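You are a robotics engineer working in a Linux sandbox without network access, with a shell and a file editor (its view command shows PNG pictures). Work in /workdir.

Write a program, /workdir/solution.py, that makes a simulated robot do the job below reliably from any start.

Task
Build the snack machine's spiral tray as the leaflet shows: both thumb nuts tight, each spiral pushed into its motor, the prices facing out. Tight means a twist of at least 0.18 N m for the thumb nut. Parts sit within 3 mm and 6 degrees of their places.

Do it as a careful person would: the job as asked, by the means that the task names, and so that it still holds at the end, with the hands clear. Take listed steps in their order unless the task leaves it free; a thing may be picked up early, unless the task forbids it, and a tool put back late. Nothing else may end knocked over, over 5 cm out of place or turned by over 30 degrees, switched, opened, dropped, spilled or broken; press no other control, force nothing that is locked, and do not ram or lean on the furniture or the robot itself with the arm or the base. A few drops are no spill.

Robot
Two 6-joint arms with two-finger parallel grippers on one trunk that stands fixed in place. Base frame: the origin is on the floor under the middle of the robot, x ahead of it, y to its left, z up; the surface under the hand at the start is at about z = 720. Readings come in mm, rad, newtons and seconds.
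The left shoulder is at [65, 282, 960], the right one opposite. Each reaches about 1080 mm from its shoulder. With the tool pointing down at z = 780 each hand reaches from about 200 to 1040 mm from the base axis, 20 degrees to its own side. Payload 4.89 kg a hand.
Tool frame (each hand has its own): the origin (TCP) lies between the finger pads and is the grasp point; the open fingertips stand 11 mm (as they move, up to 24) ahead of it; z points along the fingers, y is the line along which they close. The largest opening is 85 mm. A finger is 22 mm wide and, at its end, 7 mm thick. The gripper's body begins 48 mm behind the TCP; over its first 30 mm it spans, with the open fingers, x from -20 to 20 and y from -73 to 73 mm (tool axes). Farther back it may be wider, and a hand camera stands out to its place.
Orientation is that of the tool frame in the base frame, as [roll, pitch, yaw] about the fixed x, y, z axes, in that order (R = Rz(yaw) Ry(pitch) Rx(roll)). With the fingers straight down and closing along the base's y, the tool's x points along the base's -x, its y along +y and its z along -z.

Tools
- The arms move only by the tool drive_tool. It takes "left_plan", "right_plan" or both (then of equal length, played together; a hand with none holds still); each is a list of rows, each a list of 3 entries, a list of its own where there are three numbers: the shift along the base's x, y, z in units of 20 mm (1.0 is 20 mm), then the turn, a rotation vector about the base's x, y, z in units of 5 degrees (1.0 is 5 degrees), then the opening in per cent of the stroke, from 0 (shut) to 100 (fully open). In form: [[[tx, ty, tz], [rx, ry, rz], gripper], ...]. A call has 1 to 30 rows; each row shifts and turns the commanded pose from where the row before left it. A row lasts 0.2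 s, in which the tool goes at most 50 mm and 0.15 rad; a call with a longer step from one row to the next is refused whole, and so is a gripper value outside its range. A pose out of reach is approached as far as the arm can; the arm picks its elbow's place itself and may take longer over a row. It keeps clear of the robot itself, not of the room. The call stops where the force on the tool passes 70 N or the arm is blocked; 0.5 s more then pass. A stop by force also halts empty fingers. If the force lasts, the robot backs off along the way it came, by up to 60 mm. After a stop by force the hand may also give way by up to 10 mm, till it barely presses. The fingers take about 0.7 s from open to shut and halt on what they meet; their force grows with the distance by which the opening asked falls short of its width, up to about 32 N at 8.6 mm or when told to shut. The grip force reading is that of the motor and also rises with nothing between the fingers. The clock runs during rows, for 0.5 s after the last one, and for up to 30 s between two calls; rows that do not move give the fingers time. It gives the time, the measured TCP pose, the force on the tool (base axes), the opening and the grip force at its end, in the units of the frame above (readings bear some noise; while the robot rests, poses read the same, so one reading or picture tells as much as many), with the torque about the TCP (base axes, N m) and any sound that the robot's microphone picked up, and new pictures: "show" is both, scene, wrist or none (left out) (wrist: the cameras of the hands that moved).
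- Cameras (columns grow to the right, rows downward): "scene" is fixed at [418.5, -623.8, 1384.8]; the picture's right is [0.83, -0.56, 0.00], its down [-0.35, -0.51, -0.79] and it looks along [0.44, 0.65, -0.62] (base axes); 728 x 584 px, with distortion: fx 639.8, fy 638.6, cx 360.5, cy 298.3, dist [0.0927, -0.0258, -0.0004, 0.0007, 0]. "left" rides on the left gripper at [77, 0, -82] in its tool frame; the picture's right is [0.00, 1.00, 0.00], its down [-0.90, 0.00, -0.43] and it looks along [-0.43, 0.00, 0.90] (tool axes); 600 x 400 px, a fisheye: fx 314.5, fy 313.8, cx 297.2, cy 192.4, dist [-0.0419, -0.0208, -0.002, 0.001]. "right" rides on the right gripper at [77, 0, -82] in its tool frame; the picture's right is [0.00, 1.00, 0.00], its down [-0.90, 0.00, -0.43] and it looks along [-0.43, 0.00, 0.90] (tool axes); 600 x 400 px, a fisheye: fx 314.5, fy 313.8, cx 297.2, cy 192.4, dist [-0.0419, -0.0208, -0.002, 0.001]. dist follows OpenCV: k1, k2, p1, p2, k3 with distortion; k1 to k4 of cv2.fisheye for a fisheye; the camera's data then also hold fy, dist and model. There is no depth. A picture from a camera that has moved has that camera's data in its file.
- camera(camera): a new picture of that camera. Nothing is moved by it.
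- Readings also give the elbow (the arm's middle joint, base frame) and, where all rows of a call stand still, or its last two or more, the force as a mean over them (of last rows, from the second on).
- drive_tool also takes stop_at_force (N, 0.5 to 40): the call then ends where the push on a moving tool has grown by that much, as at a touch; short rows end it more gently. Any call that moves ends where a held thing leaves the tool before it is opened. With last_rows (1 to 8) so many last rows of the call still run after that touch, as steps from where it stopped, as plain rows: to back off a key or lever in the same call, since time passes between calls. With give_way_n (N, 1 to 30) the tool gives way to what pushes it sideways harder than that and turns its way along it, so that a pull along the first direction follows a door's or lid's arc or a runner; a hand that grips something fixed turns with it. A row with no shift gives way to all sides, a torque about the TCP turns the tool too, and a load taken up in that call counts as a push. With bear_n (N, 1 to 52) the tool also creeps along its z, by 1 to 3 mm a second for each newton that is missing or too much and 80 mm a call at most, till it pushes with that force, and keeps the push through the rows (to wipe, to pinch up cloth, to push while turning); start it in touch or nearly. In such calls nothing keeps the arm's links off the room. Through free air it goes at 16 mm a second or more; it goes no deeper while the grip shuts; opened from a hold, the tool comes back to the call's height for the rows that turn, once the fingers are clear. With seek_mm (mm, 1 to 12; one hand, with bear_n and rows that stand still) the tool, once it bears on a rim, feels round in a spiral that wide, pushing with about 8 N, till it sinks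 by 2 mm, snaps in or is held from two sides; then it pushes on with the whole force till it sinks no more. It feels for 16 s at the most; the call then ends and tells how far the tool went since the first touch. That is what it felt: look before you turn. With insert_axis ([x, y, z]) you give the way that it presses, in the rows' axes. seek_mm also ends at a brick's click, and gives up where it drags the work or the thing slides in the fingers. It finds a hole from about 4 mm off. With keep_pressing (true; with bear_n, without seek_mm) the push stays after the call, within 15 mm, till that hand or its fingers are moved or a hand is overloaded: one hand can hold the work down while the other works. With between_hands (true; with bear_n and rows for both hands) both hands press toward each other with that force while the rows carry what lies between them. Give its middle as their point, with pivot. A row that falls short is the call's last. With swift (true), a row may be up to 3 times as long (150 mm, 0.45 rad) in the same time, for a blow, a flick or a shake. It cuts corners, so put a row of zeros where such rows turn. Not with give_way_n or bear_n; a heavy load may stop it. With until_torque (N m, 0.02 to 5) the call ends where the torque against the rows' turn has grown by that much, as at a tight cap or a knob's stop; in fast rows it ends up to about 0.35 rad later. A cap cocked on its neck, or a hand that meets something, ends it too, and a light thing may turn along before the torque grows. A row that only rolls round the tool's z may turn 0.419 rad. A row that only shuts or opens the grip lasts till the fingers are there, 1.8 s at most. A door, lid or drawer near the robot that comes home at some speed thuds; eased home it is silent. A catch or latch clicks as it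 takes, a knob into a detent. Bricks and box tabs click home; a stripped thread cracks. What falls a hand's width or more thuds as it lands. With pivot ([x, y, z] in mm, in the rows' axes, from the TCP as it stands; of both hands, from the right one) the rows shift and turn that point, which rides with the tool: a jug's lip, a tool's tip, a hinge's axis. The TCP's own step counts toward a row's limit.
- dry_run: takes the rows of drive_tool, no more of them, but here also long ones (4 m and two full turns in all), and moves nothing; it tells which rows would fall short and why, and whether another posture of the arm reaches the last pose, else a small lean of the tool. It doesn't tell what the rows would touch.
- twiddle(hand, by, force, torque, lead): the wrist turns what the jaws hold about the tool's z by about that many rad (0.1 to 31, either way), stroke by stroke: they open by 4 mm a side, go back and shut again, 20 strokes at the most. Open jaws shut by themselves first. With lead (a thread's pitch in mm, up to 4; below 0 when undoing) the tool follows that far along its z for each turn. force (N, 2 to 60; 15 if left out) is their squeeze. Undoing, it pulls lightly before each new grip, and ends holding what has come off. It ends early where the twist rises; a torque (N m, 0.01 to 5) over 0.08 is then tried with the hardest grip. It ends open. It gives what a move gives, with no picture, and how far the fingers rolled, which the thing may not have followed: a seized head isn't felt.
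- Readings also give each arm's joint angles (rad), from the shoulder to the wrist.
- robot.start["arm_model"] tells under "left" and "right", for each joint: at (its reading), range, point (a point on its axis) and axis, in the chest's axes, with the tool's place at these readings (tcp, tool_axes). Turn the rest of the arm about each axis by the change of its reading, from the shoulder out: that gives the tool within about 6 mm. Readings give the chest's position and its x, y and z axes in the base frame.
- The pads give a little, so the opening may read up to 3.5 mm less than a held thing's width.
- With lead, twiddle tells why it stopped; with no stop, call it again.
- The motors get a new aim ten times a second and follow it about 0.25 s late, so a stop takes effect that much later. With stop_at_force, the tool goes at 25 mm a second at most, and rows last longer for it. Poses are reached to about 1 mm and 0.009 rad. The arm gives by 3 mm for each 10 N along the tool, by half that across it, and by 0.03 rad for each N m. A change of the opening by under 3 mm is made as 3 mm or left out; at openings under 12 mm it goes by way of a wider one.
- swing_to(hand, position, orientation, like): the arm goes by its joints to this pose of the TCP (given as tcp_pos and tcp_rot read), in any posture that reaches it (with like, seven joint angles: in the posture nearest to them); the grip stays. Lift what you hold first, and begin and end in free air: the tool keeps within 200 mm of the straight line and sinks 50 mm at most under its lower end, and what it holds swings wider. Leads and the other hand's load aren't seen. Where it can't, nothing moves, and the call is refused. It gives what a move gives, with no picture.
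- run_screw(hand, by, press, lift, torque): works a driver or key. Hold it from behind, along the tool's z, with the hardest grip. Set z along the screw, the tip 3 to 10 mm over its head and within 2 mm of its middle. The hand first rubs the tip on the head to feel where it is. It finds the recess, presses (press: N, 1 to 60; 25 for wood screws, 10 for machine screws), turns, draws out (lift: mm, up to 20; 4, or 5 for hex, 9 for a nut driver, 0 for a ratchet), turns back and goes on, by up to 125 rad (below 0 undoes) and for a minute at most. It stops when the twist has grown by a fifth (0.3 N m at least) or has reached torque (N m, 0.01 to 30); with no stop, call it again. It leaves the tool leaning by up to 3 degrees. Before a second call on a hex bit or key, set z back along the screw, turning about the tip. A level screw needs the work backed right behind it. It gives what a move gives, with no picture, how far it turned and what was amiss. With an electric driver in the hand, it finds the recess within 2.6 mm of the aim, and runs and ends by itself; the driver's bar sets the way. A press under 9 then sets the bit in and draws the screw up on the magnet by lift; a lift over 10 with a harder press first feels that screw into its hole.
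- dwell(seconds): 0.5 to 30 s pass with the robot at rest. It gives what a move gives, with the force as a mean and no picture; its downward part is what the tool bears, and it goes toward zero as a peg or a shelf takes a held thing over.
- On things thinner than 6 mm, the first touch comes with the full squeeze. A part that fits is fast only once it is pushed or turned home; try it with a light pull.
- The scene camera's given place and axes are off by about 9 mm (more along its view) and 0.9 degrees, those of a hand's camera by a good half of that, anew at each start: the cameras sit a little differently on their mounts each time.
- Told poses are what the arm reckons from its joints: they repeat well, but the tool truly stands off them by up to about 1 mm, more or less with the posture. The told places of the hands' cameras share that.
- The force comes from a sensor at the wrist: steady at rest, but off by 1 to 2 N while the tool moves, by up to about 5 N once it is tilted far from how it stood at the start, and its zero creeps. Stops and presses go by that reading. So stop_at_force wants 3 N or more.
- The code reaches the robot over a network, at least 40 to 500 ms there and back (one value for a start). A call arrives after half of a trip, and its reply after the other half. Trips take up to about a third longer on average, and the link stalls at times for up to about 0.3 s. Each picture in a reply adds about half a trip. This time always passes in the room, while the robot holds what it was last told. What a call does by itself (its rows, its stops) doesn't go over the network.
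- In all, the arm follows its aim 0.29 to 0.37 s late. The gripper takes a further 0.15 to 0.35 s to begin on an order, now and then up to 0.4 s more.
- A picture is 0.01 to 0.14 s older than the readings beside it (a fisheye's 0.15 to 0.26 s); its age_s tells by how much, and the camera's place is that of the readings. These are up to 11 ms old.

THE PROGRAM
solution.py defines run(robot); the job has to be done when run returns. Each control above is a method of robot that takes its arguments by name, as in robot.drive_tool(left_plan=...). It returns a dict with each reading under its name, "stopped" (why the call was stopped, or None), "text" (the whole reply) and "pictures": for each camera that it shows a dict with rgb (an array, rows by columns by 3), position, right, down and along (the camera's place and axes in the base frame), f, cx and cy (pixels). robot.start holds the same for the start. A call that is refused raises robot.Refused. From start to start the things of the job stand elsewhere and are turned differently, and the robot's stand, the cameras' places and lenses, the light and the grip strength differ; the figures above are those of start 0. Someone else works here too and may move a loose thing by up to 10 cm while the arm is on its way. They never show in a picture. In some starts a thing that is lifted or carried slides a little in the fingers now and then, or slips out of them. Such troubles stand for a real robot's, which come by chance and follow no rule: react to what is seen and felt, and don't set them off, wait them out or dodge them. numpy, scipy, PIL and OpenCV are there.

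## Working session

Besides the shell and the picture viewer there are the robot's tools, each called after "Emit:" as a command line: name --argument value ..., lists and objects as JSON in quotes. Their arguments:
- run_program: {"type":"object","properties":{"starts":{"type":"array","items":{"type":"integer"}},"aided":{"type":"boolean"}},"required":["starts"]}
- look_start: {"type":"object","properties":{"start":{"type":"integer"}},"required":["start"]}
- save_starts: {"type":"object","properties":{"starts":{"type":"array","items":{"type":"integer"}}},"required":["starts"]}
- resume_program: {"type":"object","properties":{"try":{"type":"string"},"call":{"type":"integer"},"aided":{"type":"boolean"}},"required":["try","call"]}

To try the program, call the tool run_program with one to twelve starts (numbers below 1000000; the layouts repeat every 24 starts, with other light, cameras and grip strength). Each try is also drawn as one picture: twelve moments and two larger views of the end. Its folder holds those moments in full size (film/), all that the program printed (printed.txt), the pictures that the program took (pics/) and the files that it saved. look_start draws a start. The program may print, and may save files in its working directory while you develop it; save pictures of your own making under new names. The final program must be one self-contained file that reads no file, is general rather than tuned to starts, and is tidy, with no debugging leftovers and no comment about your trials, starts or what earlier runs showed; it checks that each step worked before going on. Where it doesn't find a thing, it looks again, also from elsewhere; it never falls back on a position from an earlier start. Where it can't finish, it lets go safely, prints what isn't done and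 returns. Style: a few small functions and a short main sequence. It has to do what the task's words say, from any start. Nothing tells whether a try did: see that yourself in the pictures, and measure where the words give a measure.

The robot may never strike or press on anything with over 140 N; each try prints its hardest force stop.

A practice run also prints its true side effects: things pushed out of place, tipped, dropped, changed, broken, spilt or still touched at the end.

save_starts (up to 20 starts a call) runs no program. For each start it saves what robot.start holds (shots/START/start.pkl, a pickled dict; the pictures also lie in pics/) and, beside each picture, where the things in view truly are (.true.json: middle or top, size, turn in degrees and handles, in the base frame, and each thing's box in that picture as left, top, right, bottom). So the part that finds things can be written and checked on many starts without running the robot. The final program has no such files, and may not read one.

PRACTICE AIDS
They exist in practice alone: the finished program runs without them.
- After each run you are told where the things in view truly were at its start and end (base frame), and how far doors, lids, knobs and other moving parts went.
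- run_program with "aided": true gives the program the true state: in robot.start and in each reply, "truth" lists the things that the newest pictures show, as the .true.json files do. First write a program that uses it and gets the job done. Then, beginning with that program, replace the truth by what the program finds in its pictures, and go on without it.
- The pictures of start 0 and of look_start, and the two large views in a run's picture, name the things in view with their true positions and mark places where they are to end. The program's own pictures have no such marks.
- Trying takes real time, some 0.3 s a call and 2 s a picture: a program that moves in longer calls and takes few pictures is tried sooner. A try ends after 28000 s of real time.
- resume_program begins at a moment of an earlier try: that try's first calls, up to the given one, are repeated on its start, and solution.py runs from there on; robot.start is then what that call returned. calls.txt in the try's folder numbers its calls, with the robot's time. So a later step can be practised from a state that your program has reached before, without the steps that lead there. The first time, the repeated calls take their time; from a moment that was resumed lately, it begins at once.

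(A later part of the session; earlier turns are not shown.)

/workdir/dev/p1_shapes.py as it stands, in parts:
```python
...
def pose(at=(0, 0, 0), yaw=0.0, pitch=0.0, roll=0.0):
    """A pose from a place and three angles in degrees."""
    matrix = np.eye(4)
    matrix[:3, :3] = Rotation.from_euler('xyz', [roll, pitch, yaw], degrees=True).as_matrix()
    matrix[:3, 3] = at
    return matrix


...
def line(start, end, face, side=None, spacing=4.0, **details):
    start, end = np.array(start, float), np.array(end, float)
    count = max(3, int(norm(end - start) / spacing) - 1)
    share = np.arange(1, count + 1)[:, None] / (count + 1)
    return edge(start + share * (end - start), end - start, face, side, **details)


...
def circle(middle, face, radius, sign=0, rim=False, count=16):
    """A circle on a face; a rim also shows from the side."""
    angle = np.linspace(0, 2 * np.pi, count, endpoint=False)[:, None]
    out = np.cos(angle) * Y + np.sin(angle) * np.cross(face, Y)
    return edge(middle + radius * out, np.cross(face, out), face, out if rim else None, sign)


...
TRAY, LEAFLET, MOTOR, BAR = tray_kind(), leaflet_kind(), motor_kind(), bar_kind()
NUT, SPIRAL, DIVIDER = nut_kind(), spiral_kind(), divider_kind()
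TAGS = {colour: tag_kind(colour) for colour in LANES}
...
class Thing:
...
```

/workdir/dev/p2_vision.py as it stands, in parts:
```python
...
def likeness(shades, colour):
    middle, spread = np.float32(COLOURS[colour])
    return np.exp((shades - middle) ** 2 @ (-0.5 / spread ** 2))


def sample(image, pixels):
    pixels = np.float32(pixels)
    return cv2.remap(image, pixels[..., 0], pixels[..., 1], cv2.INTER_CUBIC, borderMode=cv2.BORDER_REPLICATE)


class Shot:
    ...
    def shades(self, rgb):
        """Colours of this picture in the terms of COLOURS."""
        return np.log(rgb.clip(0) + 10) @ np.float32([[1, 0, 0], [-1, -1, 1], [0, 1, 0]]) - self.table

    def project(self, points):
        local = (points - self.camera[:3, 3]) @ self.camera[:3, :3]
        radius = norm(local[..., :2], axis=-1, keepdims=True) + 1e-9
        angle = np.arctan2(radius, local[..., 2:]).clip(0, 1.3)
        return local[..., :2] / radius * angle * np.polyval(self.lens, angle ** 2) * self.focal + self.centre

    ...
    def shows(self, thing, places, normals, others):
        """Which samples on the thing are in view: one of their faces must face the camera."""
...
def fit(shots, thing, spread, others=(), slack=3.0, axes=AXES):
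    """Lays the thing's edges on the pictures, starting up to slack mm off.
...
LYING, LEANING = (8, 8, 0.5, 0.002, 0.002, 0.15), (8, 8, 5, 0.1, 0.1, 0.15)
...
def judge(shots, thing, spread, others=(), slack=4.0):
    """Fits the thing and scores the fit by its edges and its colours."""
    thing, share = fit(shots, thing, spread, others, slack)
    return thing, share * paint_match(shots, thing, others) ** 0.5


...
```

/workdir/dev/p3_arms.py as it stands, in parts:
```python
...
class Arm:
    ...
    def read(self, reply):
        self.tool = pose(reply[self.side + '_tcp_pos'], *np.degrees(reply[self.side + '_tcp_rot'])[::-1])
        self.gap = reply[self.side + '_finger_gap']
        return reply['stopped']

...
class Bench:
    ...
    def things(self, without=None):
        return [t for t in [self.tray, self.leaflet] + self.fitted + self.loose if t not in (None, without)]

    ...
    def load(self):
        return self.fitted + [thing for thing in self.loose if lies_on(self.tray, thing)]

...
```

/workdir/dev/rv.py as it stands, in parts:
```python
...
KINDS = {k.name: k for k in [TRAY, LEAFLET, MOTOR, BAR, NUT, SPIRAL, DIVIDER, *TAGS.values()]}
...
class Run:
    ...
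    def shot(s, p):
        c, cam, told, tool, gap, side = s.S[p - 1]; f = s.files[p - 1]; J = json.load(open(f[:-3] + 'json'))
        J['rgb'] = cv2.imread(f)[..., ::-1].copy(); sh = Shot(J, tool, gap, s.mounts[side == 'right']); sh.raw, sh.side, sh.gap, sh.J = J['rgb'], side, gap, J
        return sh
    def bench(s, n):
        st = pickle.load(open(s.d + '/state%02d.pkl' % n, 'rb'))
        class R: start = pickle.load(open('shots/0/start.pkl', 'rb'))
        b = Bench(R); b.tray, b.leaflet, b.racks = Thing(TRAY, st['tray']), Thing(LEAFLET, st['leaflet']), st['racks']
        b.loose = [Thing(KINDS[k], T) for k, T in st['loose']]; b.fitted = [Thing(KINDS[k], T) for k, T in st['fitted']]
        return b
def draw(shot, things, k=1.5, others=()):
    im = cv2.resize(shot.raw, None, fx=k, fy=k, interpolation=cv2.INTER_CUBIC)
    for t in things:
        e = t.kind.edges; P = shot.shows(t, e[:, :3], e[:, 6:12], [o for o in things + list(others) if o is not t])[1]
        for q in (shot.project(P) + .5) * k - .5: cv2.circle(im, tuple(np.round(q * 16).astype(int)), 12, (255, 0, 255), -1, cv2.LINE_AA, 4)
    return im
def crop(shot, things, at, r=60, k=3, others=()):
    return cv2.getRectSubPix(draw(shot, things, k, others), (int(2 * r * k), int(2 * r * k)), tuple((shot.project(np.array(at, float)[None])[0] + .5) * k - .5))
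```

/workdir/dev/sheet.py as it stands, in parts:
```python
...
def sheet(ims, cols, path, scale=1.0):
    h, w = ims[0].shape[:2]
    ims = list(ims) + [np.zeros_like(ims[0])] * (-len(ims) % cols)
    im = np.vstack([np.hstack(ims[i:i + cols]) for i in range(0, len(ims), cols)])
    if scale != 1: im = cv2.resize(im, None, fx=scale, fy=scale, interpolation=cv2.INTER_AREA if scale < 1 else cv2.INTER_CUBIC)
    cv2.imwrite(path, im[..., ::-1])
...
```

View /workdir/runs/021_start13/film.png

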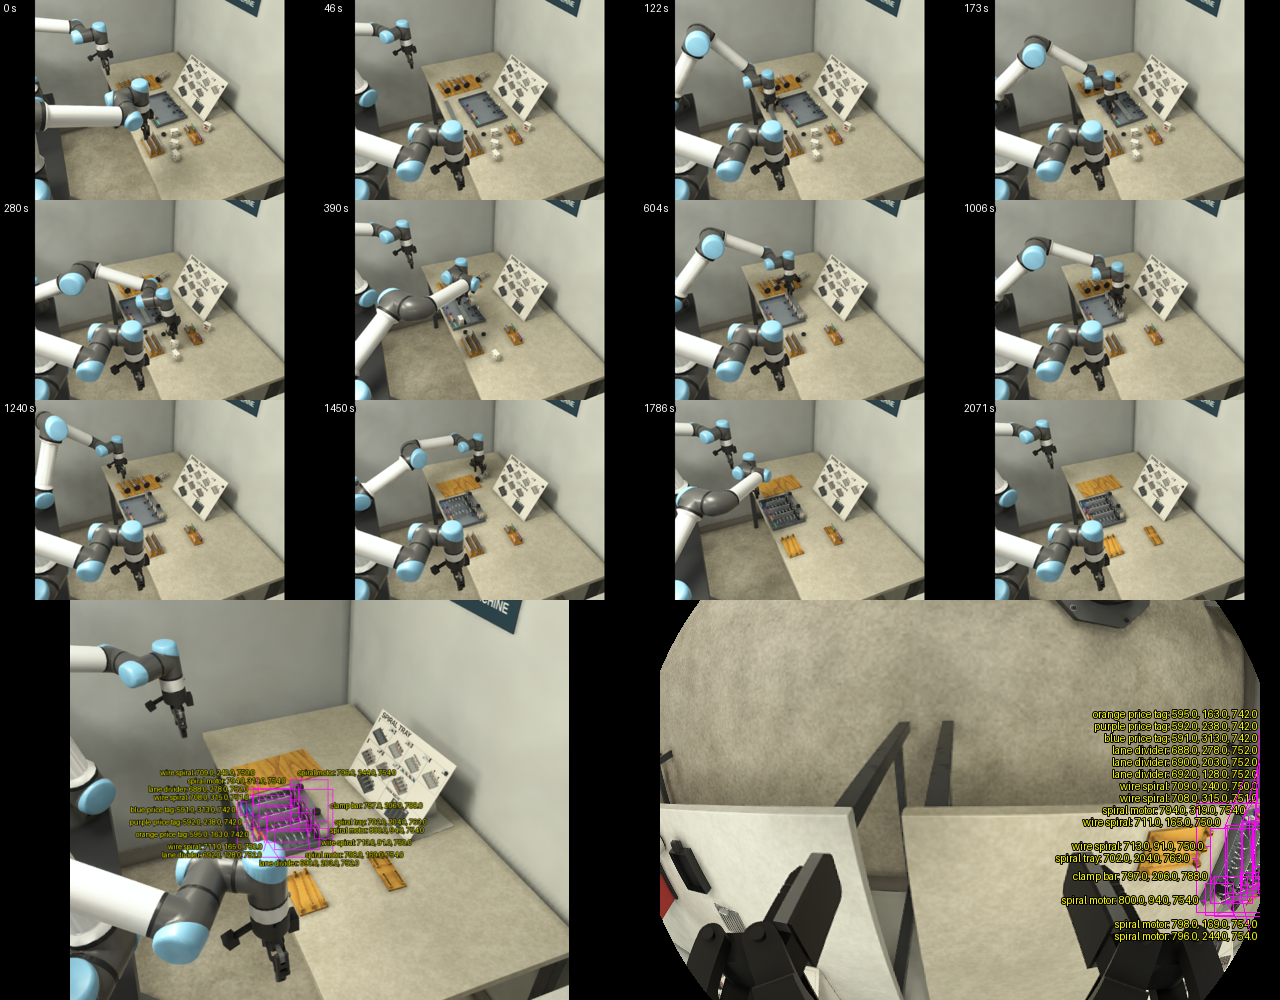

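```bash
cd /workdir && sed -n 205,282p runs/021_start1/printed.txt | cut -c1-230
```

```text
1291 c417 p109 tray tra 0.71 [ 1.4 -0.4  0.3  0.  -0.  -0.3]; tra 0.64 [ 1.1 -0.3 -0.1  0.  -0.1 -0.3] tray[697.3 111.7 720.3] y2.1 up1.00
1291 c417 p109 examine (spiral[701.9  -2.2 751.2] y3.0 up-1.00, 0.48) moved [-0.3 -1.4 -0.1 -6.6 -0.9  0.8]
1291 c417 p109 === install divider [-12.  75.  32.]
1300 c421 p111 examine (divider[ 609.7 -180.7  754.1] y80.9 up1.00, 0.57) moved [-0.4 -1.4  0.4  0.   0.   0. ]
1300 c421 p111 plan hop 2.5 left w4 goal[-12.  75.  32.] y180 tilt 0 at [ 0.1  0.  39.9] 
1304 c423 p112 divider above 0.69 [ 0.5  1.1  0.  -0.   0.   0. ]
1312 c428 p112 settle [ 610.2 -179.6  814. ] err [0.3 0.4 0.  0.2 0.2 0. ] 
1315 c429 p112 feel [ -0.  -0. -20.] left 0.3 F [ 0.2 -0.5  0.7] M [ 6. -2.  0.] gap 12.9 
1316 c430 p112 jaws gap 4.2 F [-0.1 -0.5  0.2] 
1324 c433 p113 sight div 0.58 [-0.  -0.1  0.  -0.   0.  -0. ]; div 0.66 [-0.1 -0.2  2.6 -0.  -2.6 -0. ]; tra 0.80 [-0.1  0.3  0.5 -0.  -0.   0.1]; tra 0.80 [-0.1  0.3  0.5 -0.  -0.   0.1] 
1327 c435 p114 sight div 0.61 [ 0.1  0.2  0.   0.  -0.  -0. ]; div 0.66 [-0.6  0.1  2.2  0.  -2.6 -0. ]; tra 0.84 [ 0.4  0.5  0.5 -0.  -0.  -0. ]; tra 0.83 [ 0.4  0.5  0.4 -0.  -0.  -0. ] 
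1333 c439 p114 settle [683.1 186.9 812.6] err [ 0.   0.1  0.1  0.4  0.1 -0.2] 
1336 c440 p114 feel [ -0.   -0.  -26.1] left 20.6 F [-0.2 -0.8  1. ] M [ 4. -3.  0.] gap 4.2 
1339 c441 p114 read stopped in row 2 (left hand): it sank and bears again, or is held from two sides; the comm the left tool went since the first touch: [-0.6, 0.2, -14.9] 
1339 c441 p114 seek [681.7 186.5 791.9] F [0.  0.1 1.4] 
1349 c447 p116 tray tra 0.70 [-0.4 -0.2  0.2 -0.  -0.1  0.1]; tra 0.68 [-0.5 -0.2 -0.1 -0.  -0.   0. ] tray[697.2 112.2 720.2] y2.2 up1.00
1349 c447 p116 examine (divider[682.2 186.5 752. ] y-177.9 up1.00, 0.77) moved [-0.1 -0.2 -0.2 -0.  -0.  -0.1]
1349 c447 p116 === install divider [-12.   0.  32.]
1360 c451 p118 examine (divider[ 644.3 -185.8  754.4] y80.9 up1.00, 0.58) moved [-0.  -0.3  0.6  0.  -0.   0. ]
1360 c451 p118 plan hop 2.5 left w4 goal[-12.   0.  32.] y180 tilt 0 at [-0.  -0.  39.9] 
1369 c453 p119 divider above 0.64 [ 0.3  0.5  0.  -0.   0.  -0.1]
1378 c458 p119 settle [ 644.5 -185.4  814.3] err [0.4 0.2 0.5 0.2 0.5 0.3] 
1380 c459 p119 feel [ -0.   -0.  -20.5] left -0.2 F [-0.9 -0.6  0.2] M [  3. -16.   1.] gap 12.9 
1382 c460 p119 jaws gap 4.2 F [-0.3 -0.9  0.5] 
1389 c463 p120 sight div 0.57 [-0.   0.1  0.   0.   0.  -0.1]; div 0.60 [-1.1 -0.   4.1 -0.   1.5 -0.1]; tra 0.83 [ 0.1  0.1  0.2 -0.  -0.  -0. ]; tra 0.82 [ 0.1  0.1  0.2 -0.  -0.  -0. ] 
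1392 c465 p121 sight div 0.59 [-0.1  0.  -0.   0.   0.   0. ]; div 0.55 [-5.3 -0.   2.5 -0.  -1.1  0.1]; tra 0.86 [ 0.2  0.1  0.2  0.  -0.  -0. ]; tra 0.38 [-3.6 -2.9 -0.   0.  -0.  -1.9] 
1397 c468 p121 settle [685.  111.9 812. ] err [ 0.1 -0.1 -0.1  0.1 -0.1  0.2] 
1401 c469 p121 feel [ -0.   -0.  -25.9] left 6.1 F [-0.3 -0.5  2.3] M [ 3. 11.  0.] gap 4.2 
1412 c475 p123 tray tra 0.71 [-0.1 -0.2  0.1  0.  -0.   0.1]; tra 0.71 [-0.2 -0.2 -0.2  0.   0.   0.1] tray[697.3 112.2 720.1] y2.3 up1.00
1412 c475 p123 examine (divider[686.1 111.9 751.9] y-177.7 up1.00, 0.71) moved [ 0.8  0.2 -0.2 -0.  -0.   0.1]
1412 c475 p123 === install divider [-12. -75.  32.]
1421 c479 p125 examine (divider[ 575.1 -175.4  753.8] y80.9 up1.00, 0.53) moved [-0.7 -1.3  0.9 -0.   0.   0.3]
1421 c479 p125 plan hop 2.4 left w4 goal[-12. -75.  32.] y180 tilt 0 at [ 0.   0.  39.9] 
1426 c481 p126 divider above 0.69 [ 0.5  1.1  0.  -0.   0.   0. ]
1434 c486 p126 settle [ 575.6 -174.3  813.6] err [ 0.1  0.5 -0.1  0.1  0.1  0.2] 
1436 c487 p126 feel [ -0.   -0.  -19.9] left -0.2 F [ 0.2 -0.3  0.8] M [ 2. -3.  0.] gap 12.9 
1438 c488 p126 jaws gap 4.2 F [ 0.1 -0.4  1. ] 
1445 c491 p127 sight div 0.59 [-0.  0.  0.  0.  0.  0.]; div 0.68 [-1.9 -0.   1.5 -0.  -1.4 -0. ]; tra 0.81 [-0.1 -0.1 -0.  -0.   0.  -0. ]; tra 0.81 [-0.1 -0.1 -0.  -0.  -0.  -0. ] 
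1448 c493 p128 sight div 0.57 [ 0.  0.  0.  0. -0. -0.]; div 0.67 [-2.1  0.   2.   0.  -1.6 -0. ]; tra 0.85 [ 0.2  0.2  0.4 -0.   0.  -0.1]; tra 0.84 [ 0.2  0.2  0.4  0.   0.  -0.1] 
1456 c498 p128 settle [687.9  36.8 811.9] err [ 0.1 -0.9  0.4  0.  -0.2 -0.1] 
1460 c499 p128 feel [ -0.   -0.  -26.4] left 5.7 F [ 0.2 -0.5  1. ] M [ 5. -2.  1.] gap 4.2 
1470 c505 p130 tray tra 0.69 [-0.3 -0.2  0.3 -0.  -0.   0.1]; tra 0.54 [-0.6 -0.1 -0.4  0.1 -0.  -0. ] tray[697.1 112.1 720.3] y2.3 up1.00
1470 c505 p130 examine (divider[688.6  36.5 752.1] y-177.8 up1.00, 0.71) moved [ 0.5 -0.1 -0.2  0.  -0.  -0.1]
1470 c505 p130 === install blue tag [-108.   112.5   22. ]
1490 c511 p132 examine (blue tag[ 856.8 -113.5  743.8] y-8.6 up1.00, 0.54) moved [ 0.1 -0.2  0.1  0.   0.   0.1]
1490 c511 p132 plan hop 1.3 right w5 goal[-108.   112.5   22. ] y0 tilt 0 at [-0.   0.  23.9] 
1495 c513 p133 blue tag above 0.47 [-0.3  0.1  0.  -0.   0.  -0.5]
1503 c518 p133 settle [ 856.5 -113.4  789.7] err [-0.3 -0.3  0.2 -0.2  0.6 -0. ] 
1505 c519 p133 feel [ -0.   -0.  -22.2] left -0.5 F [-0.2 -0.2  0.5] M [ 4. -5. -1.] gap 14.1 
1507 c520 p133 jaws gap 4.9 F [-0.4  0.   0.3] 
1514 c523 p134 sight blu 0.63 [-0.   0.7 -0.   0.   0.   0. ]; blu 0.64 [-0.6  0.7  0.5  0.   0.2  0.1]; tra 0.72 [-0.1  1.  -0.1  0.  -0.  -0.1]; tra 0.34 [-4.3  0.  -1.  -0.   0.1 -0.7] 
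1517 c525 p135 sight blu 0.63 [-0.  -0.2  0.  -0.   0.   0. ]; blu 0.58 [ 6.1  0.3 -6.1 -0.1  5.1  0.1]; tra 0.76 [-0.1 -0.1 -0.1  0.   0.  -0. ]; tra 0.58 [-0.1  0.1 -0.   0.   0.   0.1] 
1525 c530 p135 settle [585.4 220.8 778.3] err [-0.5  0.4  0.3  0.   0.1  0. ] 
1528 c531 p135 feel [ -0.   -0.  -19.3] left 6.0 F [-0.2  0.4  1.4] M [-3. -6. -1.] gap 4.9 
1544 c537 p137 tray tra 0.66 [ 0.1  0.3  0.3 -0.   0.   0.1]; tra 0.67 [ 0.1  0.3  0.3 -0.   0.   0.1] tray[697.  113.2 720.3] y2.2 up1.00
1544 c537 p137 examine (blue tag[584.6 221.7 741.6] y1.9 up1.00, 0.48) moved [-0.1  0.2 -0.7 -0.   0.  -0.3]
1544 c537 p137 === install purple tag [-108.    37.5   22. ]
1558 c541 p139 examine (purple tag[ 882.3 -207.5  743.4] y-8.4 up1.00, 0.57) moved [-0.2  1.1 -0.2 -0.   0.  -0.1]
1558 c541 p139 plan hop 1.2 right w52 goal[-108.    37.5   22. ] y0 tilt 0 at [-0.   0.  20.5] 
1561 c543 p140 purple tag above 0.65 [ 0.3  0.  -0.   0.   0.  -0. ]
1568 c547 p140 settle [ 882.6 -207.5  785.8] err [ 0.  -0.   0.4 -0.   0.1 -0.1] 
1571 c548 p140 feel [ -0.   -0.  -22.4] left 0.3 F [-0.3  0.   0.6] M [ 0. -4. -3.] gap 61.2 
1573 c549 p140 jaws gap 52.1 F [-0.5 -0.1  0.7] 
1580 c552 p141 sight pur 0.74 [-0.1  0.1 -0.   0.   0.  -0. ]; pur 0.72 [-0.5  0.2  0.5  0.   0.9 -0. ]; tra 0.74 [0.  0.1 0.  0.  0.  0. ]; tra 0.74 [0.  0.1 0.  0.  0.  0. ] 
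1583 c554 p142 sight pur 0.66 [-0.2 -0.4 -0.   0.   0.  -0. ]; pur 0.70 [-0.5 -0.4  0.2  0.   1.2 -0.1]; tra 0.77 [-0.1 -0.3  0.4  0.   0.  -0. ]; tra 0.30 [-1.8  2.   0.4 -0.  -0.   1.3] 
1591 c559 p142 settle [587.4 146.7 776.3] err [-0.5  0.4  0.3 -0.2  0.  -0.2] 
1594 c560 p142 feel [ -0.   -0.  -19.3] left 4.8 F [-0.1  0.2  0.7] M [ 2. -6.  0.] gap 52.1 
1610 c566 p144 tray tra 0.64 [-0.3  0.   0.1 -0.   0.   0.1]; tra 0.32 [-5.4 -1.4  0.3  0.  -0.  -0.8] tray[696.6 113.1 720.1] y2.3 up1.00
1610 c566 p144 examine (purple tag[587.  146.5 741.6] y2.1 up1.00, 0.44) moved [-0.2  0.2 -0.5 -0.   0.  -0.2]
1610 c566 p144 === install orange tag [-108.   -37.5   22. ]
1623 c570 p146 examine (orange tag[ 842.7 -201.9  743.6] y-8.1 up1.00, 0.33) moved [-0.5  0.3 -0.1  0.   0.   0.6]
Trouble: a orange tag is not where it was.
1664 c593 p157 tray tra 0.61 [-0.  -0.6  0.6  0.1 -0.   0.2]; tra 0.61 [-0.1 -0.5  0.7  0.1 -0.   0.2] tray[696.6 112.5 720.6] y2.4 up1.00
1688 c602 p161 survey 
    tray[696.6 112.5 720.6] y2.4 up1.00
    leaflet[950.3  19.6 718.1] y5.1 up1.00
    green tag[ 892.5 -118.3  743.4] y-7.8 up0.99 [10s]
1688 c602 p161 === install orange tag [-108.   -37.5   22. ]
```

```bash
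cd /workdir && grep -n "orange" runs/021_start{4,10,13}/printed.txt | cut -c1-200 | grep -v "=== inst\|there is no"; sed -n 445,470p runs/021_start19/printed.txt | cut -c1-230; cat dev/sheet.py; cat dev/t_det.py
```

```text
runs/021_start4/printed.txt:13:    orange tag[ 821.7 -180.7  743.5] y-3.5 up1.00
runs/021_start4/printed.txt:263:    orange tag[ 822.1 -180.2  743.5] y-3.0 up1.00
runs/021_start4/printed.txt:349:1703 c746 p184 examine (orange tag[ 821.3 -180.1  743.2] y-3.1 up1.00, 0.33) moved [-0.8  0.1 -0.4 -0.  -0.  -0. ]
runs/021_start4/printed.txt:350:Trouble: a orange tag is not where it was.
runs/021_start4/printed.txt:393:Not done: the same step failed again and again. Still to fit: orange tag, green tag
runs/021_start10/printed.txt:13:    orange tag[ 898.6 -191.   743.7] y12.1 up1.00
runs/021_start10/printed.txt:111:    orange tag[ 898.5 -190.9  743.9] y12.4 up1.00
runs/021_start10/printed.txt:299:1512 c603 p163 examine (orange tag[ 899.  -190.5  743.1] y12.1 up1.00, 0.44) moved [ 0.5  0.4 -0.8  0.   0.  -0.3]
runs/021_start10/printed.txt:301:1514 c605 p164 orange tag above 0.59 [-0.3 -0.2 -0.  -0.  -0.  -0.1]
runs/021_start10/printed.txt:310:1548 c623 p168 examine (orange tag[607.1 115.4 741. ] y7.9 up1.00, 0.37) moved [-0.2 -0.4 -0.7  0.   0.   0.7]
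runs/021_start10/printed.txt:311:Trouble: a orange tag is not where it was.
runs/021_start10/printed.txt:354:Not done: the same step failed again and again. Still to fit: orange tag, green tag
runs/021_start13/printed.txt:13:    orange tag[ 906.7 -176.7  743.3] y-2.0 up1.00
runs/021_start13/printed.txt:198:    orange tag[ 906.8 -176.9  743.4] y-1.6 up1.00
runs/021_start13/printed.txt:332:    orange tag[ 906.6 -177.1  743.5] y-2.0 up1.00
runs/021_start13/printed.txt:351:1941 c770 p196 examine (orange tag[ 906.7 -176.5  743.4] y-2.1 up1.00, 0.62) moved [ 0.1  0.6 -0.1 -0.  -0.  -0.1]
runs/021_start13/printed.txt:353:1944 c772 p197 orange tag above 0.64 [ 0.3 -0.1 -0.   0.   0.   0.1]
runs/021_start13/printed.txt:362:1987 c793 p201 examine (orange tag[594.3 164.2 741.6] y2.0 up1.00, 0.51) moved [-0.2  0.2 -0.3  0.  -0.   0.5]
runs/021_start13/printed.txt:386:2062 c826 p212 orange tag above 0.37 [-1.3  0.4 -0.2  0.3  3.7  0.3]
2556 c935 p254 plan hop 2.6 left w4 goal[-12. -75.  32.] y0 tilt 0 at [ 0.1  0.  39.9] 
2561 c937 p255 divider above 0.67 [ 0.1 -0.3  0.  -0.  -0.  -0.1]
2569 c942 p255 settle [ 615.8 -151.9  812.9] err [ 0.4 -0.7 -0.4 -0.   0.3  0. ] 
2572 c943 p255 feel [ -0.   -0.  -19.6] left 0.3 F [ 0.1 -0.5 -0.1] M [5. 0. 3.] gap 12.8 
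2573 c944 p255 jaws gap 4.1 F [-0.2 -0.4  0. ] 
2580 c947 p256 sight div 0.57 [ 0.  -0.4  0.  -0.  -0.   0. ]; div 0.64 [-3.  -0.4  4.1 -0.  -5.9  0.1]; tra 0.66 [ 0.9  0.  -0.2  0.   0.  -0.1]; tra 0.48 [ 3.7  0.   0.4  0.  -0.  -0.5] 
2583 c949 p257 sight div 0.61 [ 0.1  0.4  0.   0.  -0.   0. ]; div 0.63 [-2.6  0.5  5.6  0.   2.2 -0. ]; tra 0.53 [ 0.8  0.4 -0.4  0.   0.   0.4]; tra 0.50 [ 4.2  0.2  0.2  0.   0.  -0. ] 
2587 c951 p257 settle [715.3 258.6 811.8] err [-0.1  0.2  0.6 -0.1 -0.2  0.1] 
2590 c952 p257 feel [ -0.   -0.  -26.6] left 11.4 F [-0.7 -0.5  0. ] M [  3. -14.   1.] gap 4.1 
2607 c958 p259 tray tra 0.73 [-1.2 -0.3 -0.1 -0.   0.1 -0.4]; tra 0.71 [-1.  -0.4 -0.4 -0.   0.  -0.4] tray[706.9 182.6 719.9] y-176.2 up1.00
2607 c958 p259 examine (divider[714.  258.1 751.8] y-175.9 up1.00, 0.78) moved [ 0.  -0.2 -0.1 -0.   0.   0.3]
2607 c958 p259 === install blue tag [-108.   112.5   22. ]
2626 c964 p261 examine (blue tag[921.3 -52.6 743.4] y1.7 up1.00, 0.69) moved [ 0.2  0.7 -0.  -0.  -0.   0.2]
2626 c964 p261 plan hop 8.1 right w52 goal[-108.    37.5   22. ] y180 tilt 15 at [-3.  -0.  22.6] 
2632 c966 p262 blue tag above 0.60 [ 0.2  0.  -0.  -0.  -0.   0.2]
2641 c971 p262 settle [918.5 -52.6 788. ] err [-0.2 -0.2  0.2  0.2 -0.1  0.1] 
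2643 c972 p262 feel [ -0.   -0.  -22.2] left 0.4 F [-1.   0.7  2.2] M [-8. -5. -2.] gap 61.2 
2646 c973 p262 jaws gap 51.9 F [-1.3  0.8  1.4] 
2652 c976 p263 sight blu 0.74 [-0.3  0.6 -0.  -0.  -0.   0. ]; blu 0.61 [-0.6  0.6  2.8 -0.  -8.   0. ]; tra 0.84 [-0.1  0.5  0.1  0.  -0.   0.2]; tra 0.53 [ 0.2  1.1  0.2  0.  -0.  -0.1] 
2654 c978 p264 sight blu 0.77 [ 0.1 -0.2  0.  -0.  -0.   0. ]; blu 0.60 [ 0.  -0.2  2.9 -0.  -8.   0. ]; tra 0.66 [-0.2 -0.2  0.1 -0.  -0.   0.1]; tra 0.00 [0. 0. 0. 0. 0. 0.] 
2660 c981 p264 settle [813.8 152.4 777.9] err [ 0.1 -0.  -0.2  0.3  0.2 -0.2] 
2663 c982 p264 feel [ -0.   -0.  -18.8] left 5.6 F [-0.8  0.7  2.8] M [-17. -10.  -1.] gap 51.9 
2685 c989 p266 tray tra 0.78 [ 0.2 -0.3 -0.3 -0.  -0.  -0.2]; tra 0.78 [ 0.2 -0.3 -0.3 -0.  -0.  -0.2] tray[706.9 182.6 719.7] y-176.2 up1.00
2685 c989 p266 examine (blue tag[813.8 151.7 742.6] y-1.9 up1.00, 0.34) moved [-3.4 -0.7  0.8  0.  -0.  -5.7]
Trouble: a blue tag is not where it was.
2728 c1012 p277 tray tra 0.71 [-0.3 -0.2  0.   0.   0.1  0. ]; tra 0.71 [-0.2 -0.2  0.   0.   0.1  0.1] tray[706.6 182.5 720. ] y-176.2 up1.00
import sys, pickle, numpy as np, cv2
def sheet(ims, cols, path, scale=1.0):
    h, w = ims[0].shape[:2]
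    ims = list(ims) + [np.zeros_like(ims[0])] * (-len(ims) % cols)
    im = np.vstack([np.hstack(ims[i:i + cols]) for i in range(0, len(ims), cols)])
    if scale != 1: im = cv2.resize(im, None, fx=scale, fy=scale, interpolation=cv2.INTER_AREA if scale < 1 else cv2.INTER_CUBIC)
    cv2.imwrite(path, im[..., ::-1])
if __name__ == '__main__':
    S = pickle.load(open(sys.argv[1] + '/snaps.pkl', 'rb'))
    idx = [int(i) for i in sys.argv[2].split(',')]
    sheet([S[i]['pic']['rgb'] for i in idx], int(sys.argv[3]), '/tmp/s.png', float(sys.argv[4]) if len(sys.argv) > 4 else 1)
    print(len(S), S[0]['pic'].keys())
exec(open('dev/tv.py').read())
import resource
PARTS = {BAR: 1, DIVIDER: 3, **{tag: 1 for tag in TAGS.values()}, MOTOR: 4, NUT: 2, SPIRAL: 4}
_id=identify; L=[]
def identify(*a):
    r=_id(*a); L.append(r); return r
for n in map(int,sys.argv[1:]):
    if n<100: shots,truth,tray=calibrated(n); ref=found(n)
    else:
        exec(open('dev/rv.py').read().split('class Run:')[0].split('exec(')[0]+'class Run:'+open('dev/rv.py').read().split('class Run:')[1].split('def draw')[0])
        R=Run('020_start19'); shots=[R.shot(p) for p in range(1,20)]; tray=Thing(TRAY,pickle.load(open(R.states[0],'rb'))['tray']); ref=found(19)
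    t0=time.process_time(); ov=Overview(shots); things=[tray]+detect(ov,LEAFLET,1,[tray],[]); racks=find_racks(ov,tray); out=[]
    for kind,count in PARTS.items():
        L.clear(); t1=time.process_time(); got=detect(ov,kind,count,things,[]); things+=got
        ok=[min((norm(t.pose[:3,3]-r.pose[:3,3])+30*(t.pose[:3,0]@r.pose[:3,0]<.9)*(kind not in(BAR,DIVIDER,NUT)) for r in ref if r.kind is kind),default=99)<4 for t in got]
        sc=[s for t,s in L if t in got]; fs=[s for t,s in L if not any(norm(t.pose[:3,3]-g.pose[:3,3])<4 for g in got)]
        out.append('%s%s %.2f/%.2f n%d %.0fs'%(kind.name[:3],'' if all(ok) and len(got)==count else '!!!',min(sc,default=0),max(fs,default=0),len(L),time.process_time()-t1))
    print(n,len(things),' '.join(out),'| %.0fs %dMB'%(time.process_time()-t0,resource.getrusage(0).ru_maxrss/1000),flush=True)
```

```bash
cd /workdir && cat > /tmp/a.py <<'E'
exec(open('dev/rv.py').read())
ims=[]
for d,ps,kind,at,yaw in [('021_start1/',(145,146),'orange tag',(842.7,-201.9,743.6),-8.1),('021_start4',(183,184),'orange tag',(821.3,-180.1,743.2),-3.1),('021_start10',(167,168),'orange tag',(607.1,115.4,741.5),7.9),('021_start19',(265,266),'blue tag',(816.6,152.5,741.5),3.8)]:
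    R=Run('runs/'+d.strip('/')); t=Thing(KINDS[kind],pose(at,yaw))
    for p in ps:
        s=R.shot(p); ims.append(crop(s,[t],at,60,2.5))
        out=[]
        for colour,samples in t.kind.paint:
            seen=s.shows(t,samples[:,:3],samples[:,3:],[])[1]
            if len(seen):
                sh=s.shades(sample(s.rgb,s.project(seen)[None])[0]); out.append('%s n%d %.2f med %s'%(colour,len(sh),likeness(sh,colour).mean(),np.median(sh,0)))
        print(d,p,'table',s.table,'share %.2f'%fit([s],t,LYING)[1],' | '.join(out))
sheet(ims,4,'/tmp/s.png')
E
python /tmp/a.py
```

```text
021_start1/ 145 table [ 0.03 -0.16  5.2 ] share 0.66 orange n16 0.14 med [ 0.32 -0.16  0.02] | orange n16 0.01 med [ 0.62 -1.28 -0.98]
021_start1/ 146 table [ 0.04 -0.16  5.01] share 0.64 orange n16 0.75 med [ 0.52 -0.73 -0.37] | label n16 0.83 med [ 0.02  0.02 -0.08]
021_start4 183 table [ 0.03 -0.15  5.2 ] share 0.69 orange n16 0.06 med [ 0.28 -0.14  0.04] | orange n16 0.01 med [ 0.63 -1.3  -0.93]
021_start4 184 table [ 0.03 -0.15  5.11] share 0.66 orange n16 0.70 med [ 0.52 -0.76 -0.35] | label n16 0.85 med [ 0.02  0.02 -0.02]
021_start10 167 table [ 0.09 -0.14  4.9 ] share 0.57 orange n16 0.01 med [ 0.22 -0.19  0.36] | orange n16 0.13 med [ 0.6  -0.51 -1.06]
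021_start10 168 table [ 0.11 -0.2   4.97] share 0.60 orange n17 0.69 med [ 0.51 -0.71 -0.22] | label n16 0.79 med [0.02 0.04 0.04]
021_start19 265 table [ 0.05 -0.16  5.03] share 0.40 blue n16 0.44 med [-0.2   0.37 -0.21] | blue n16 0.50 med [-0.46  0.48 -1.17]
021_start19 266 table [ 0.05 -0.17  4.91] share 0.52 blue n16 0.73 med [-0.6   0.6  -0.49] | label n16 0.82 med [-0.02  0.08 -0.17]
```

View /tmp/s.png

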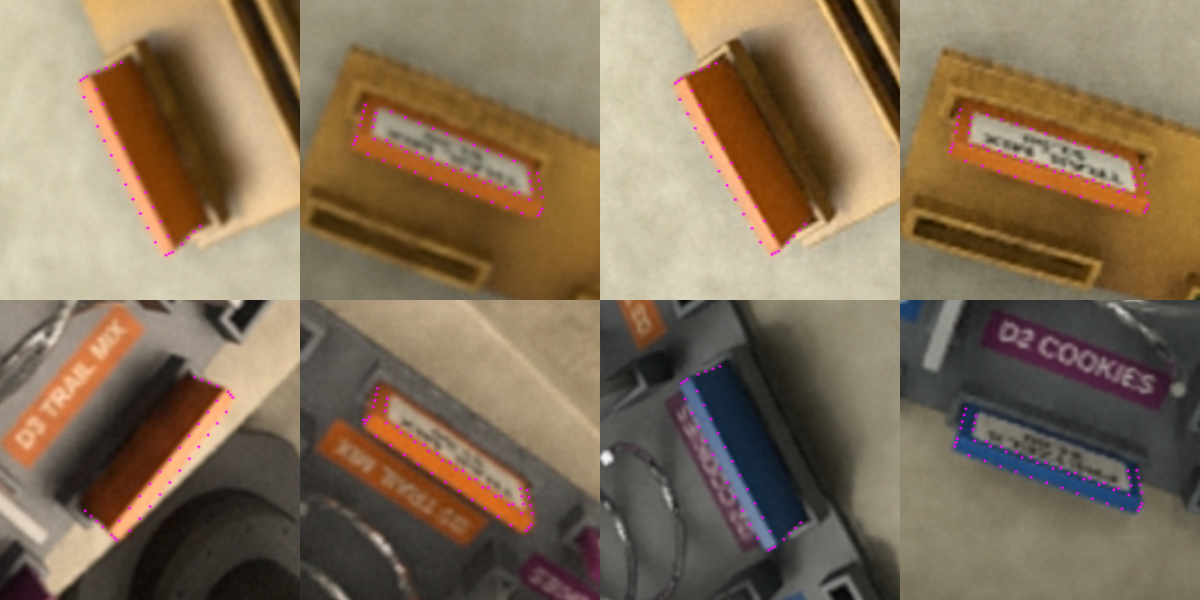

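```bash
cd /workdir && cat > dev/t_col.py <<'E'
exec(open('dev/rv.py').read())
import matplotlib
E
python -c "import matplotlib" ; cat > dev/t_col.py <<'E'
exec(open('dev/rv.py').read())
import re
D={}
for d in sorted(glob.glob('runs/021*'))+['runs/020_start19','runs/016_start0']:
    R=Run(d); txt=open(d+'/printed.txt').read()
    first=re.search(r'p(\d+) === install blue tag',txt); last=int(first.group(1))+2 if first else len(R.S)
    b=R.bench(int(R.states[-1][-6:-4]) if not first else 14)
    tags=[t for t in b.loose if t.kind.name.endswith('tag')]
    ends={t:int(m.group(1))+2 if (m:=re.search(r'p(\d+) === install '+t.kind.name,txt)) else len(R.S) for t in tags}
    for p in range(1,len(R.S)+1):
        cam=R.S[p-1][1][:3,3]
        near=[t for t in tags if p<=ends[t] and norm(cam-t.pose[:3,3])<420]
        if not near: continue
        s=R.shot(p)
        for t in near:
            for i,(colour,samples) in enumerate(t.kind.paint):
                seen=s.shows(t,samples[:,:3],samples[:,3:],[o for o in b.things(t) if o.kind in TAGS.values() or o.kind is LEAFLET])[1]
                if len(seen)>4:
                    sh=s.shades(sample(s.rgb,s.project(seen)[None])[0]); D.setdefault(colour,[]).append(np.r_[np.median(sh,0),i,norm(cam-t.pose[:3,3])])
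pickle.dump(D,open('/tmp/col.pkl','wb'))
E
python dev/t_col.py; cat > /tmp/b.py <<'E'
import pickle,numpy as np,cv2
D=pickle.load(open('/tmp/col.pkl','rb'))
im=np.full((600,1200,3),255,np.uint8)
C=dict(blue=(255,0,0),purple=(200,0,200),orange=(0,128,255),green=(0,160,0),label=(90,90,90))
for k in np.arange(-1.5,1.6,.5):
    for o in (0,600):
        cv2.line(im,(int(o+300+200*k),0),(int(o+300+200*k),600),(220,220,220)); cv2.line(im,(o,int(300-200*k)),(o+600,int(300-200*k)),(220,220,220))
for c,v in D.items():
    for r,b,g,i,d in v:
        cv2.circle(im,(int(300+200*r),int(300-200*b)),3 if d<260 else 1,C[c],-1 if i==0 else 1)
        cv2.circle(im,(int(900+200*np.hypot(r,b)*(1 if c in('orange','purple') else -1)),int(300-200*(g+.5))),3 if d<260 else 1,C[c],-1 if i==0 else 1)
cv2.imwrite('/tmp/s.png',im)
E
python /tmp/b.py
```

```text
Traceback (most recent call last):
  File "<string>", line 1, in <module>
    import matplotlib
ModuleNotFoundError: No module named 'matplotlib'
```

View /tmp/s.png

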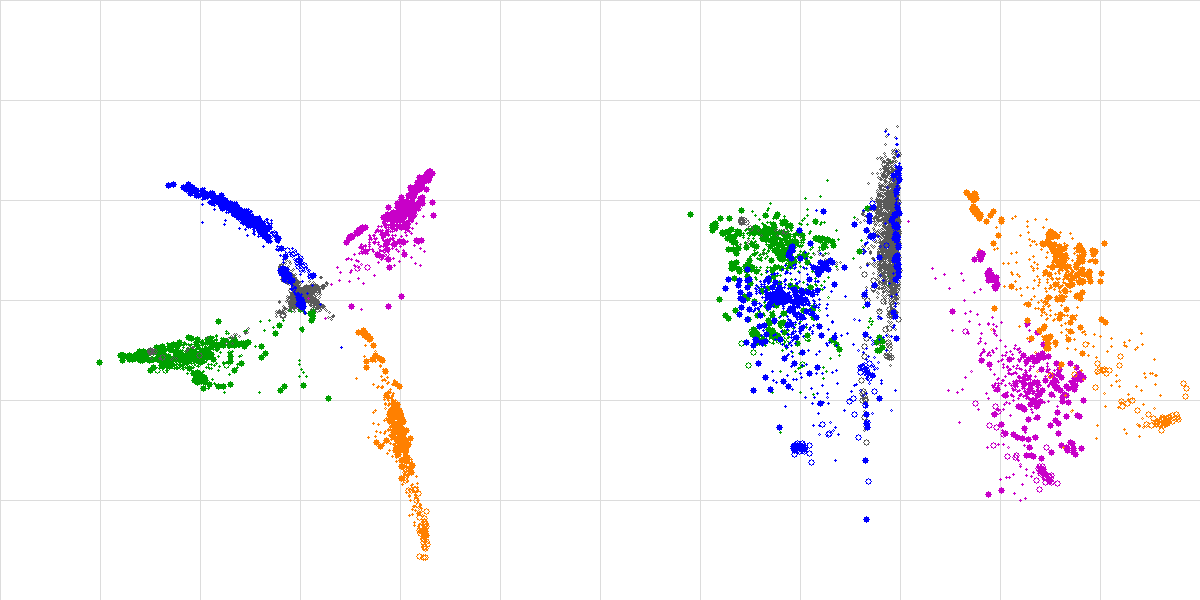

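```bash
cd /workdir && sed -n '1,22p;172,192p;222,228p' runs/021_start9/printed.txt | cut -c1-200; cat > /tmp/a.py <<'E'
exec(open('dev/rv.py').read())
R=Run('021_start9'); t=Thing(SPIRAL,pose((1071.8,532.3,745),-149.6,0,180))
ims=[]
for p in (194,195,207,208,209,210):
    s=R.shot(p); ims.append(draw(s,[t],1)); print(p,s.camera[:3,3],s.tool[2,2], judge([s],t,LEANING)[1], fit([s],t,LEANING)[1])
sheet(ims,3,'/tmp/s.png')
E
python /tmp/a.py
```

```text
  37 c21 p10 calibrate 10 shots mount [ 0.3  0.6 -3.8 -0.4 -0.  -0.2] res 0.21 
  73 c40 p19 calibrate 8 shots mount [-5.6  0.3  3.1  0.2 -0.1  0. ] res 0.23 
  73 c40 p19 tray tra 0.78 [-0.3 -0.2  0.2  0.   0.1 -0.1]; tra 0.78 [-0.3 -0.2  0.2  0.   0.1 -0.1] tray[795.3 229.8 720.2] y-173.3 up1.00
  73 c40 p19 survey 
    tray[795.3 229.8 720.2] y-173.3 up1.00
    leaflet[978.2 172.3 718.9] y-1.8 up1.00
    bar[606.2 168.5 725.6] y5.6 up1.00
    divider[ 655.2 -110.2  753.1] y96.1 up1.00
    divider[ 620.6 -114.   753.5] y96.1 up1.00
    divider[ 585.9 -117.7  752.6] y96.2 up1.00
    blue tag[808.4  -0.8 743.2] y14.8 up1.00
    purple tag[870.1 -77.5 743.2] y15.0 up1.00
    orange tag[831.6 -87.8 743.2] y15.1 up1.00
    green tag[846.8   9.5 743.3] y15.2 up1.00
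    motor[ 729.2 -196.2  747. ] y135.8 up1.00
    motor[ 795.4 -254.1  747. ] y21.1 up1.00
    motor[ 896.9 -207.4  746.8] y64.1 up1.00
    motor[1042.2  -92.4  746.4] y-80.9 up1.00
    nut[936.7 -19.4 726.9] y0.0 up1.00
    nut[ 746.8 -129.4  726.9] y0.0 up1.00
    spiral[1072.   532.3  745.3] y-149.5 up-1.00
    spiral[641.  550.6 751.3] y-92.6 up-1.00
1061 c351 p91 feel [-0.  -0.  -8.8] left 5.4 F [-1.  -0.7  0.3] M [ 12. -12.  -4.] gap 49.6 
1068 c353 p91 feel [-20.9  -2.4   0. ] left 2.6 F [ 4.2  1.4 -2. ] M [ 13. -32. -17.] gap 49.6 
1081 c359 p93 tray tra 0.68 [-0.6  0.1 -0.2  0.1  0.1  0.2]; tra 0.62 [-0.5  0.1 -0.3  0.1  0.1  0.2] tray[706.9 228.9 719.8] y-173.3 up1.00
1081 c359 p93 examine (spiral[713.3 114.9 751.4] y-174.0 up0.27, 0.41) moved [ -6.1  -2.2   0.8 -89.5  -9.7  -0.2]
1081 c359 p93 plan hop 3.8 left w50 goal[  0.7 112.5  31. ] y0 tilt 28 at [ 52.3 -16.6   4.6] 
1086 c361 p94 spiral above 0.22 [-0.3  0.6  0.  -0.   0.  -0.2]
Trouble: the spiral has been moved.
1122 c386 p105 tray tra 0.67 [-0.3 -0.1 -0.2  0.   0.1 -0.1]; tra 0.31 [ 3.8  0.5  0.1  0.1 -0.  -0.3] tray[706.7 228.9 719.8] y-173.5 up1.00
1147 c395 p109 survey 
    tray[706.7 228.9 719.8] y-173.5 up1.00
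    leaflet[977.8 172.1 719.3] y-1.8 up1.00
    divider[ 655.  -109.9  753.7] y96.1 up1.00
    divider[ 620.4 -113.7  753.7] y96.2 up1.00
    divider[ 585.8 -117.7  752.8] y96.1 up1.00
    blue tag[808.   -1.1 743.7] y15.3 up1.00
    purple tag[870.2 -77.6 743.1] y15.0 up1.00
    orange tag[831.7 -88.  742.9] y15.0 up1.00
    green tag[847.    9.1 742.7] y15.5 up1.00
    spiral[640.6 550.8 750.3] y-92.3 up-0.99
    spiral[1071.5  532.7  745. ] y-149.4 up-1.00
    spiral[800.3 542.5 750.5] y-92.5 up-0.99
1302 c456 p123 feel [-20.9  -2.4   0. ] left 2.3 F [ 2.2  0.7 -0.6] M [ 14. -30.   3.] gap 50.0 
1310 c462 p125 tray tra 0.70 [-0.6 -0.1 -0.3  0.   0.1 -0.1]; tra 0.41 [2.6 0.2 0.1 0.  0.1 0.1] tray[707.1 228.9 719.7] y-173.5 up1.00
1310 c462 p125 examine (spiral[702.  266.3 751. ] y-173.6 up-0.99, 0.41) moved [-0.1  0.3  0.2 -0.3 -0.3 -0.1]
1310 c462 p125 === install spiral [   0.7 -112.5   31. ]
1327 c467 p127 examine (spiral[1071.5  531.7  743.3] y-149.6 up1.00, 0.30) moved [ -0.   -1.   -1.7 151.3  89.3  -3.5]
Trouble: a spiral is not where it was.
1366 c490 p138 tray tra 0.64 [-0.4 -0.1 -0.2  0.   0.1  0. ]; tra 0.58 [ 0.4 -0.  -0.3  0.   0.1 -0. ] tray[706.7 228.8 719.8] y-173.5 up1.00
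194 [972.39 557.51 928.16] -0.8670228198284821 0.0 0.6148868617599038
195 [1045.77  460.29  955.4 ] -0.8665472877202186 0.0 0.6564568340009788
207 [1065.65  560.47  957.18] -0.8643681269112707 0.49624460609200444 0.6163393046435307
208 [1029.72  595.08  957.19] -0.8633240495109369 0.40125365537208707 0.5771843217112408
209 [962.78 520.89 890.86] -0.8658191342191257 0.0 0.5383075453804333
210 [1047.36  459.27  954.89] -0.8657643203214453 0.0 0.6665749161637432
```

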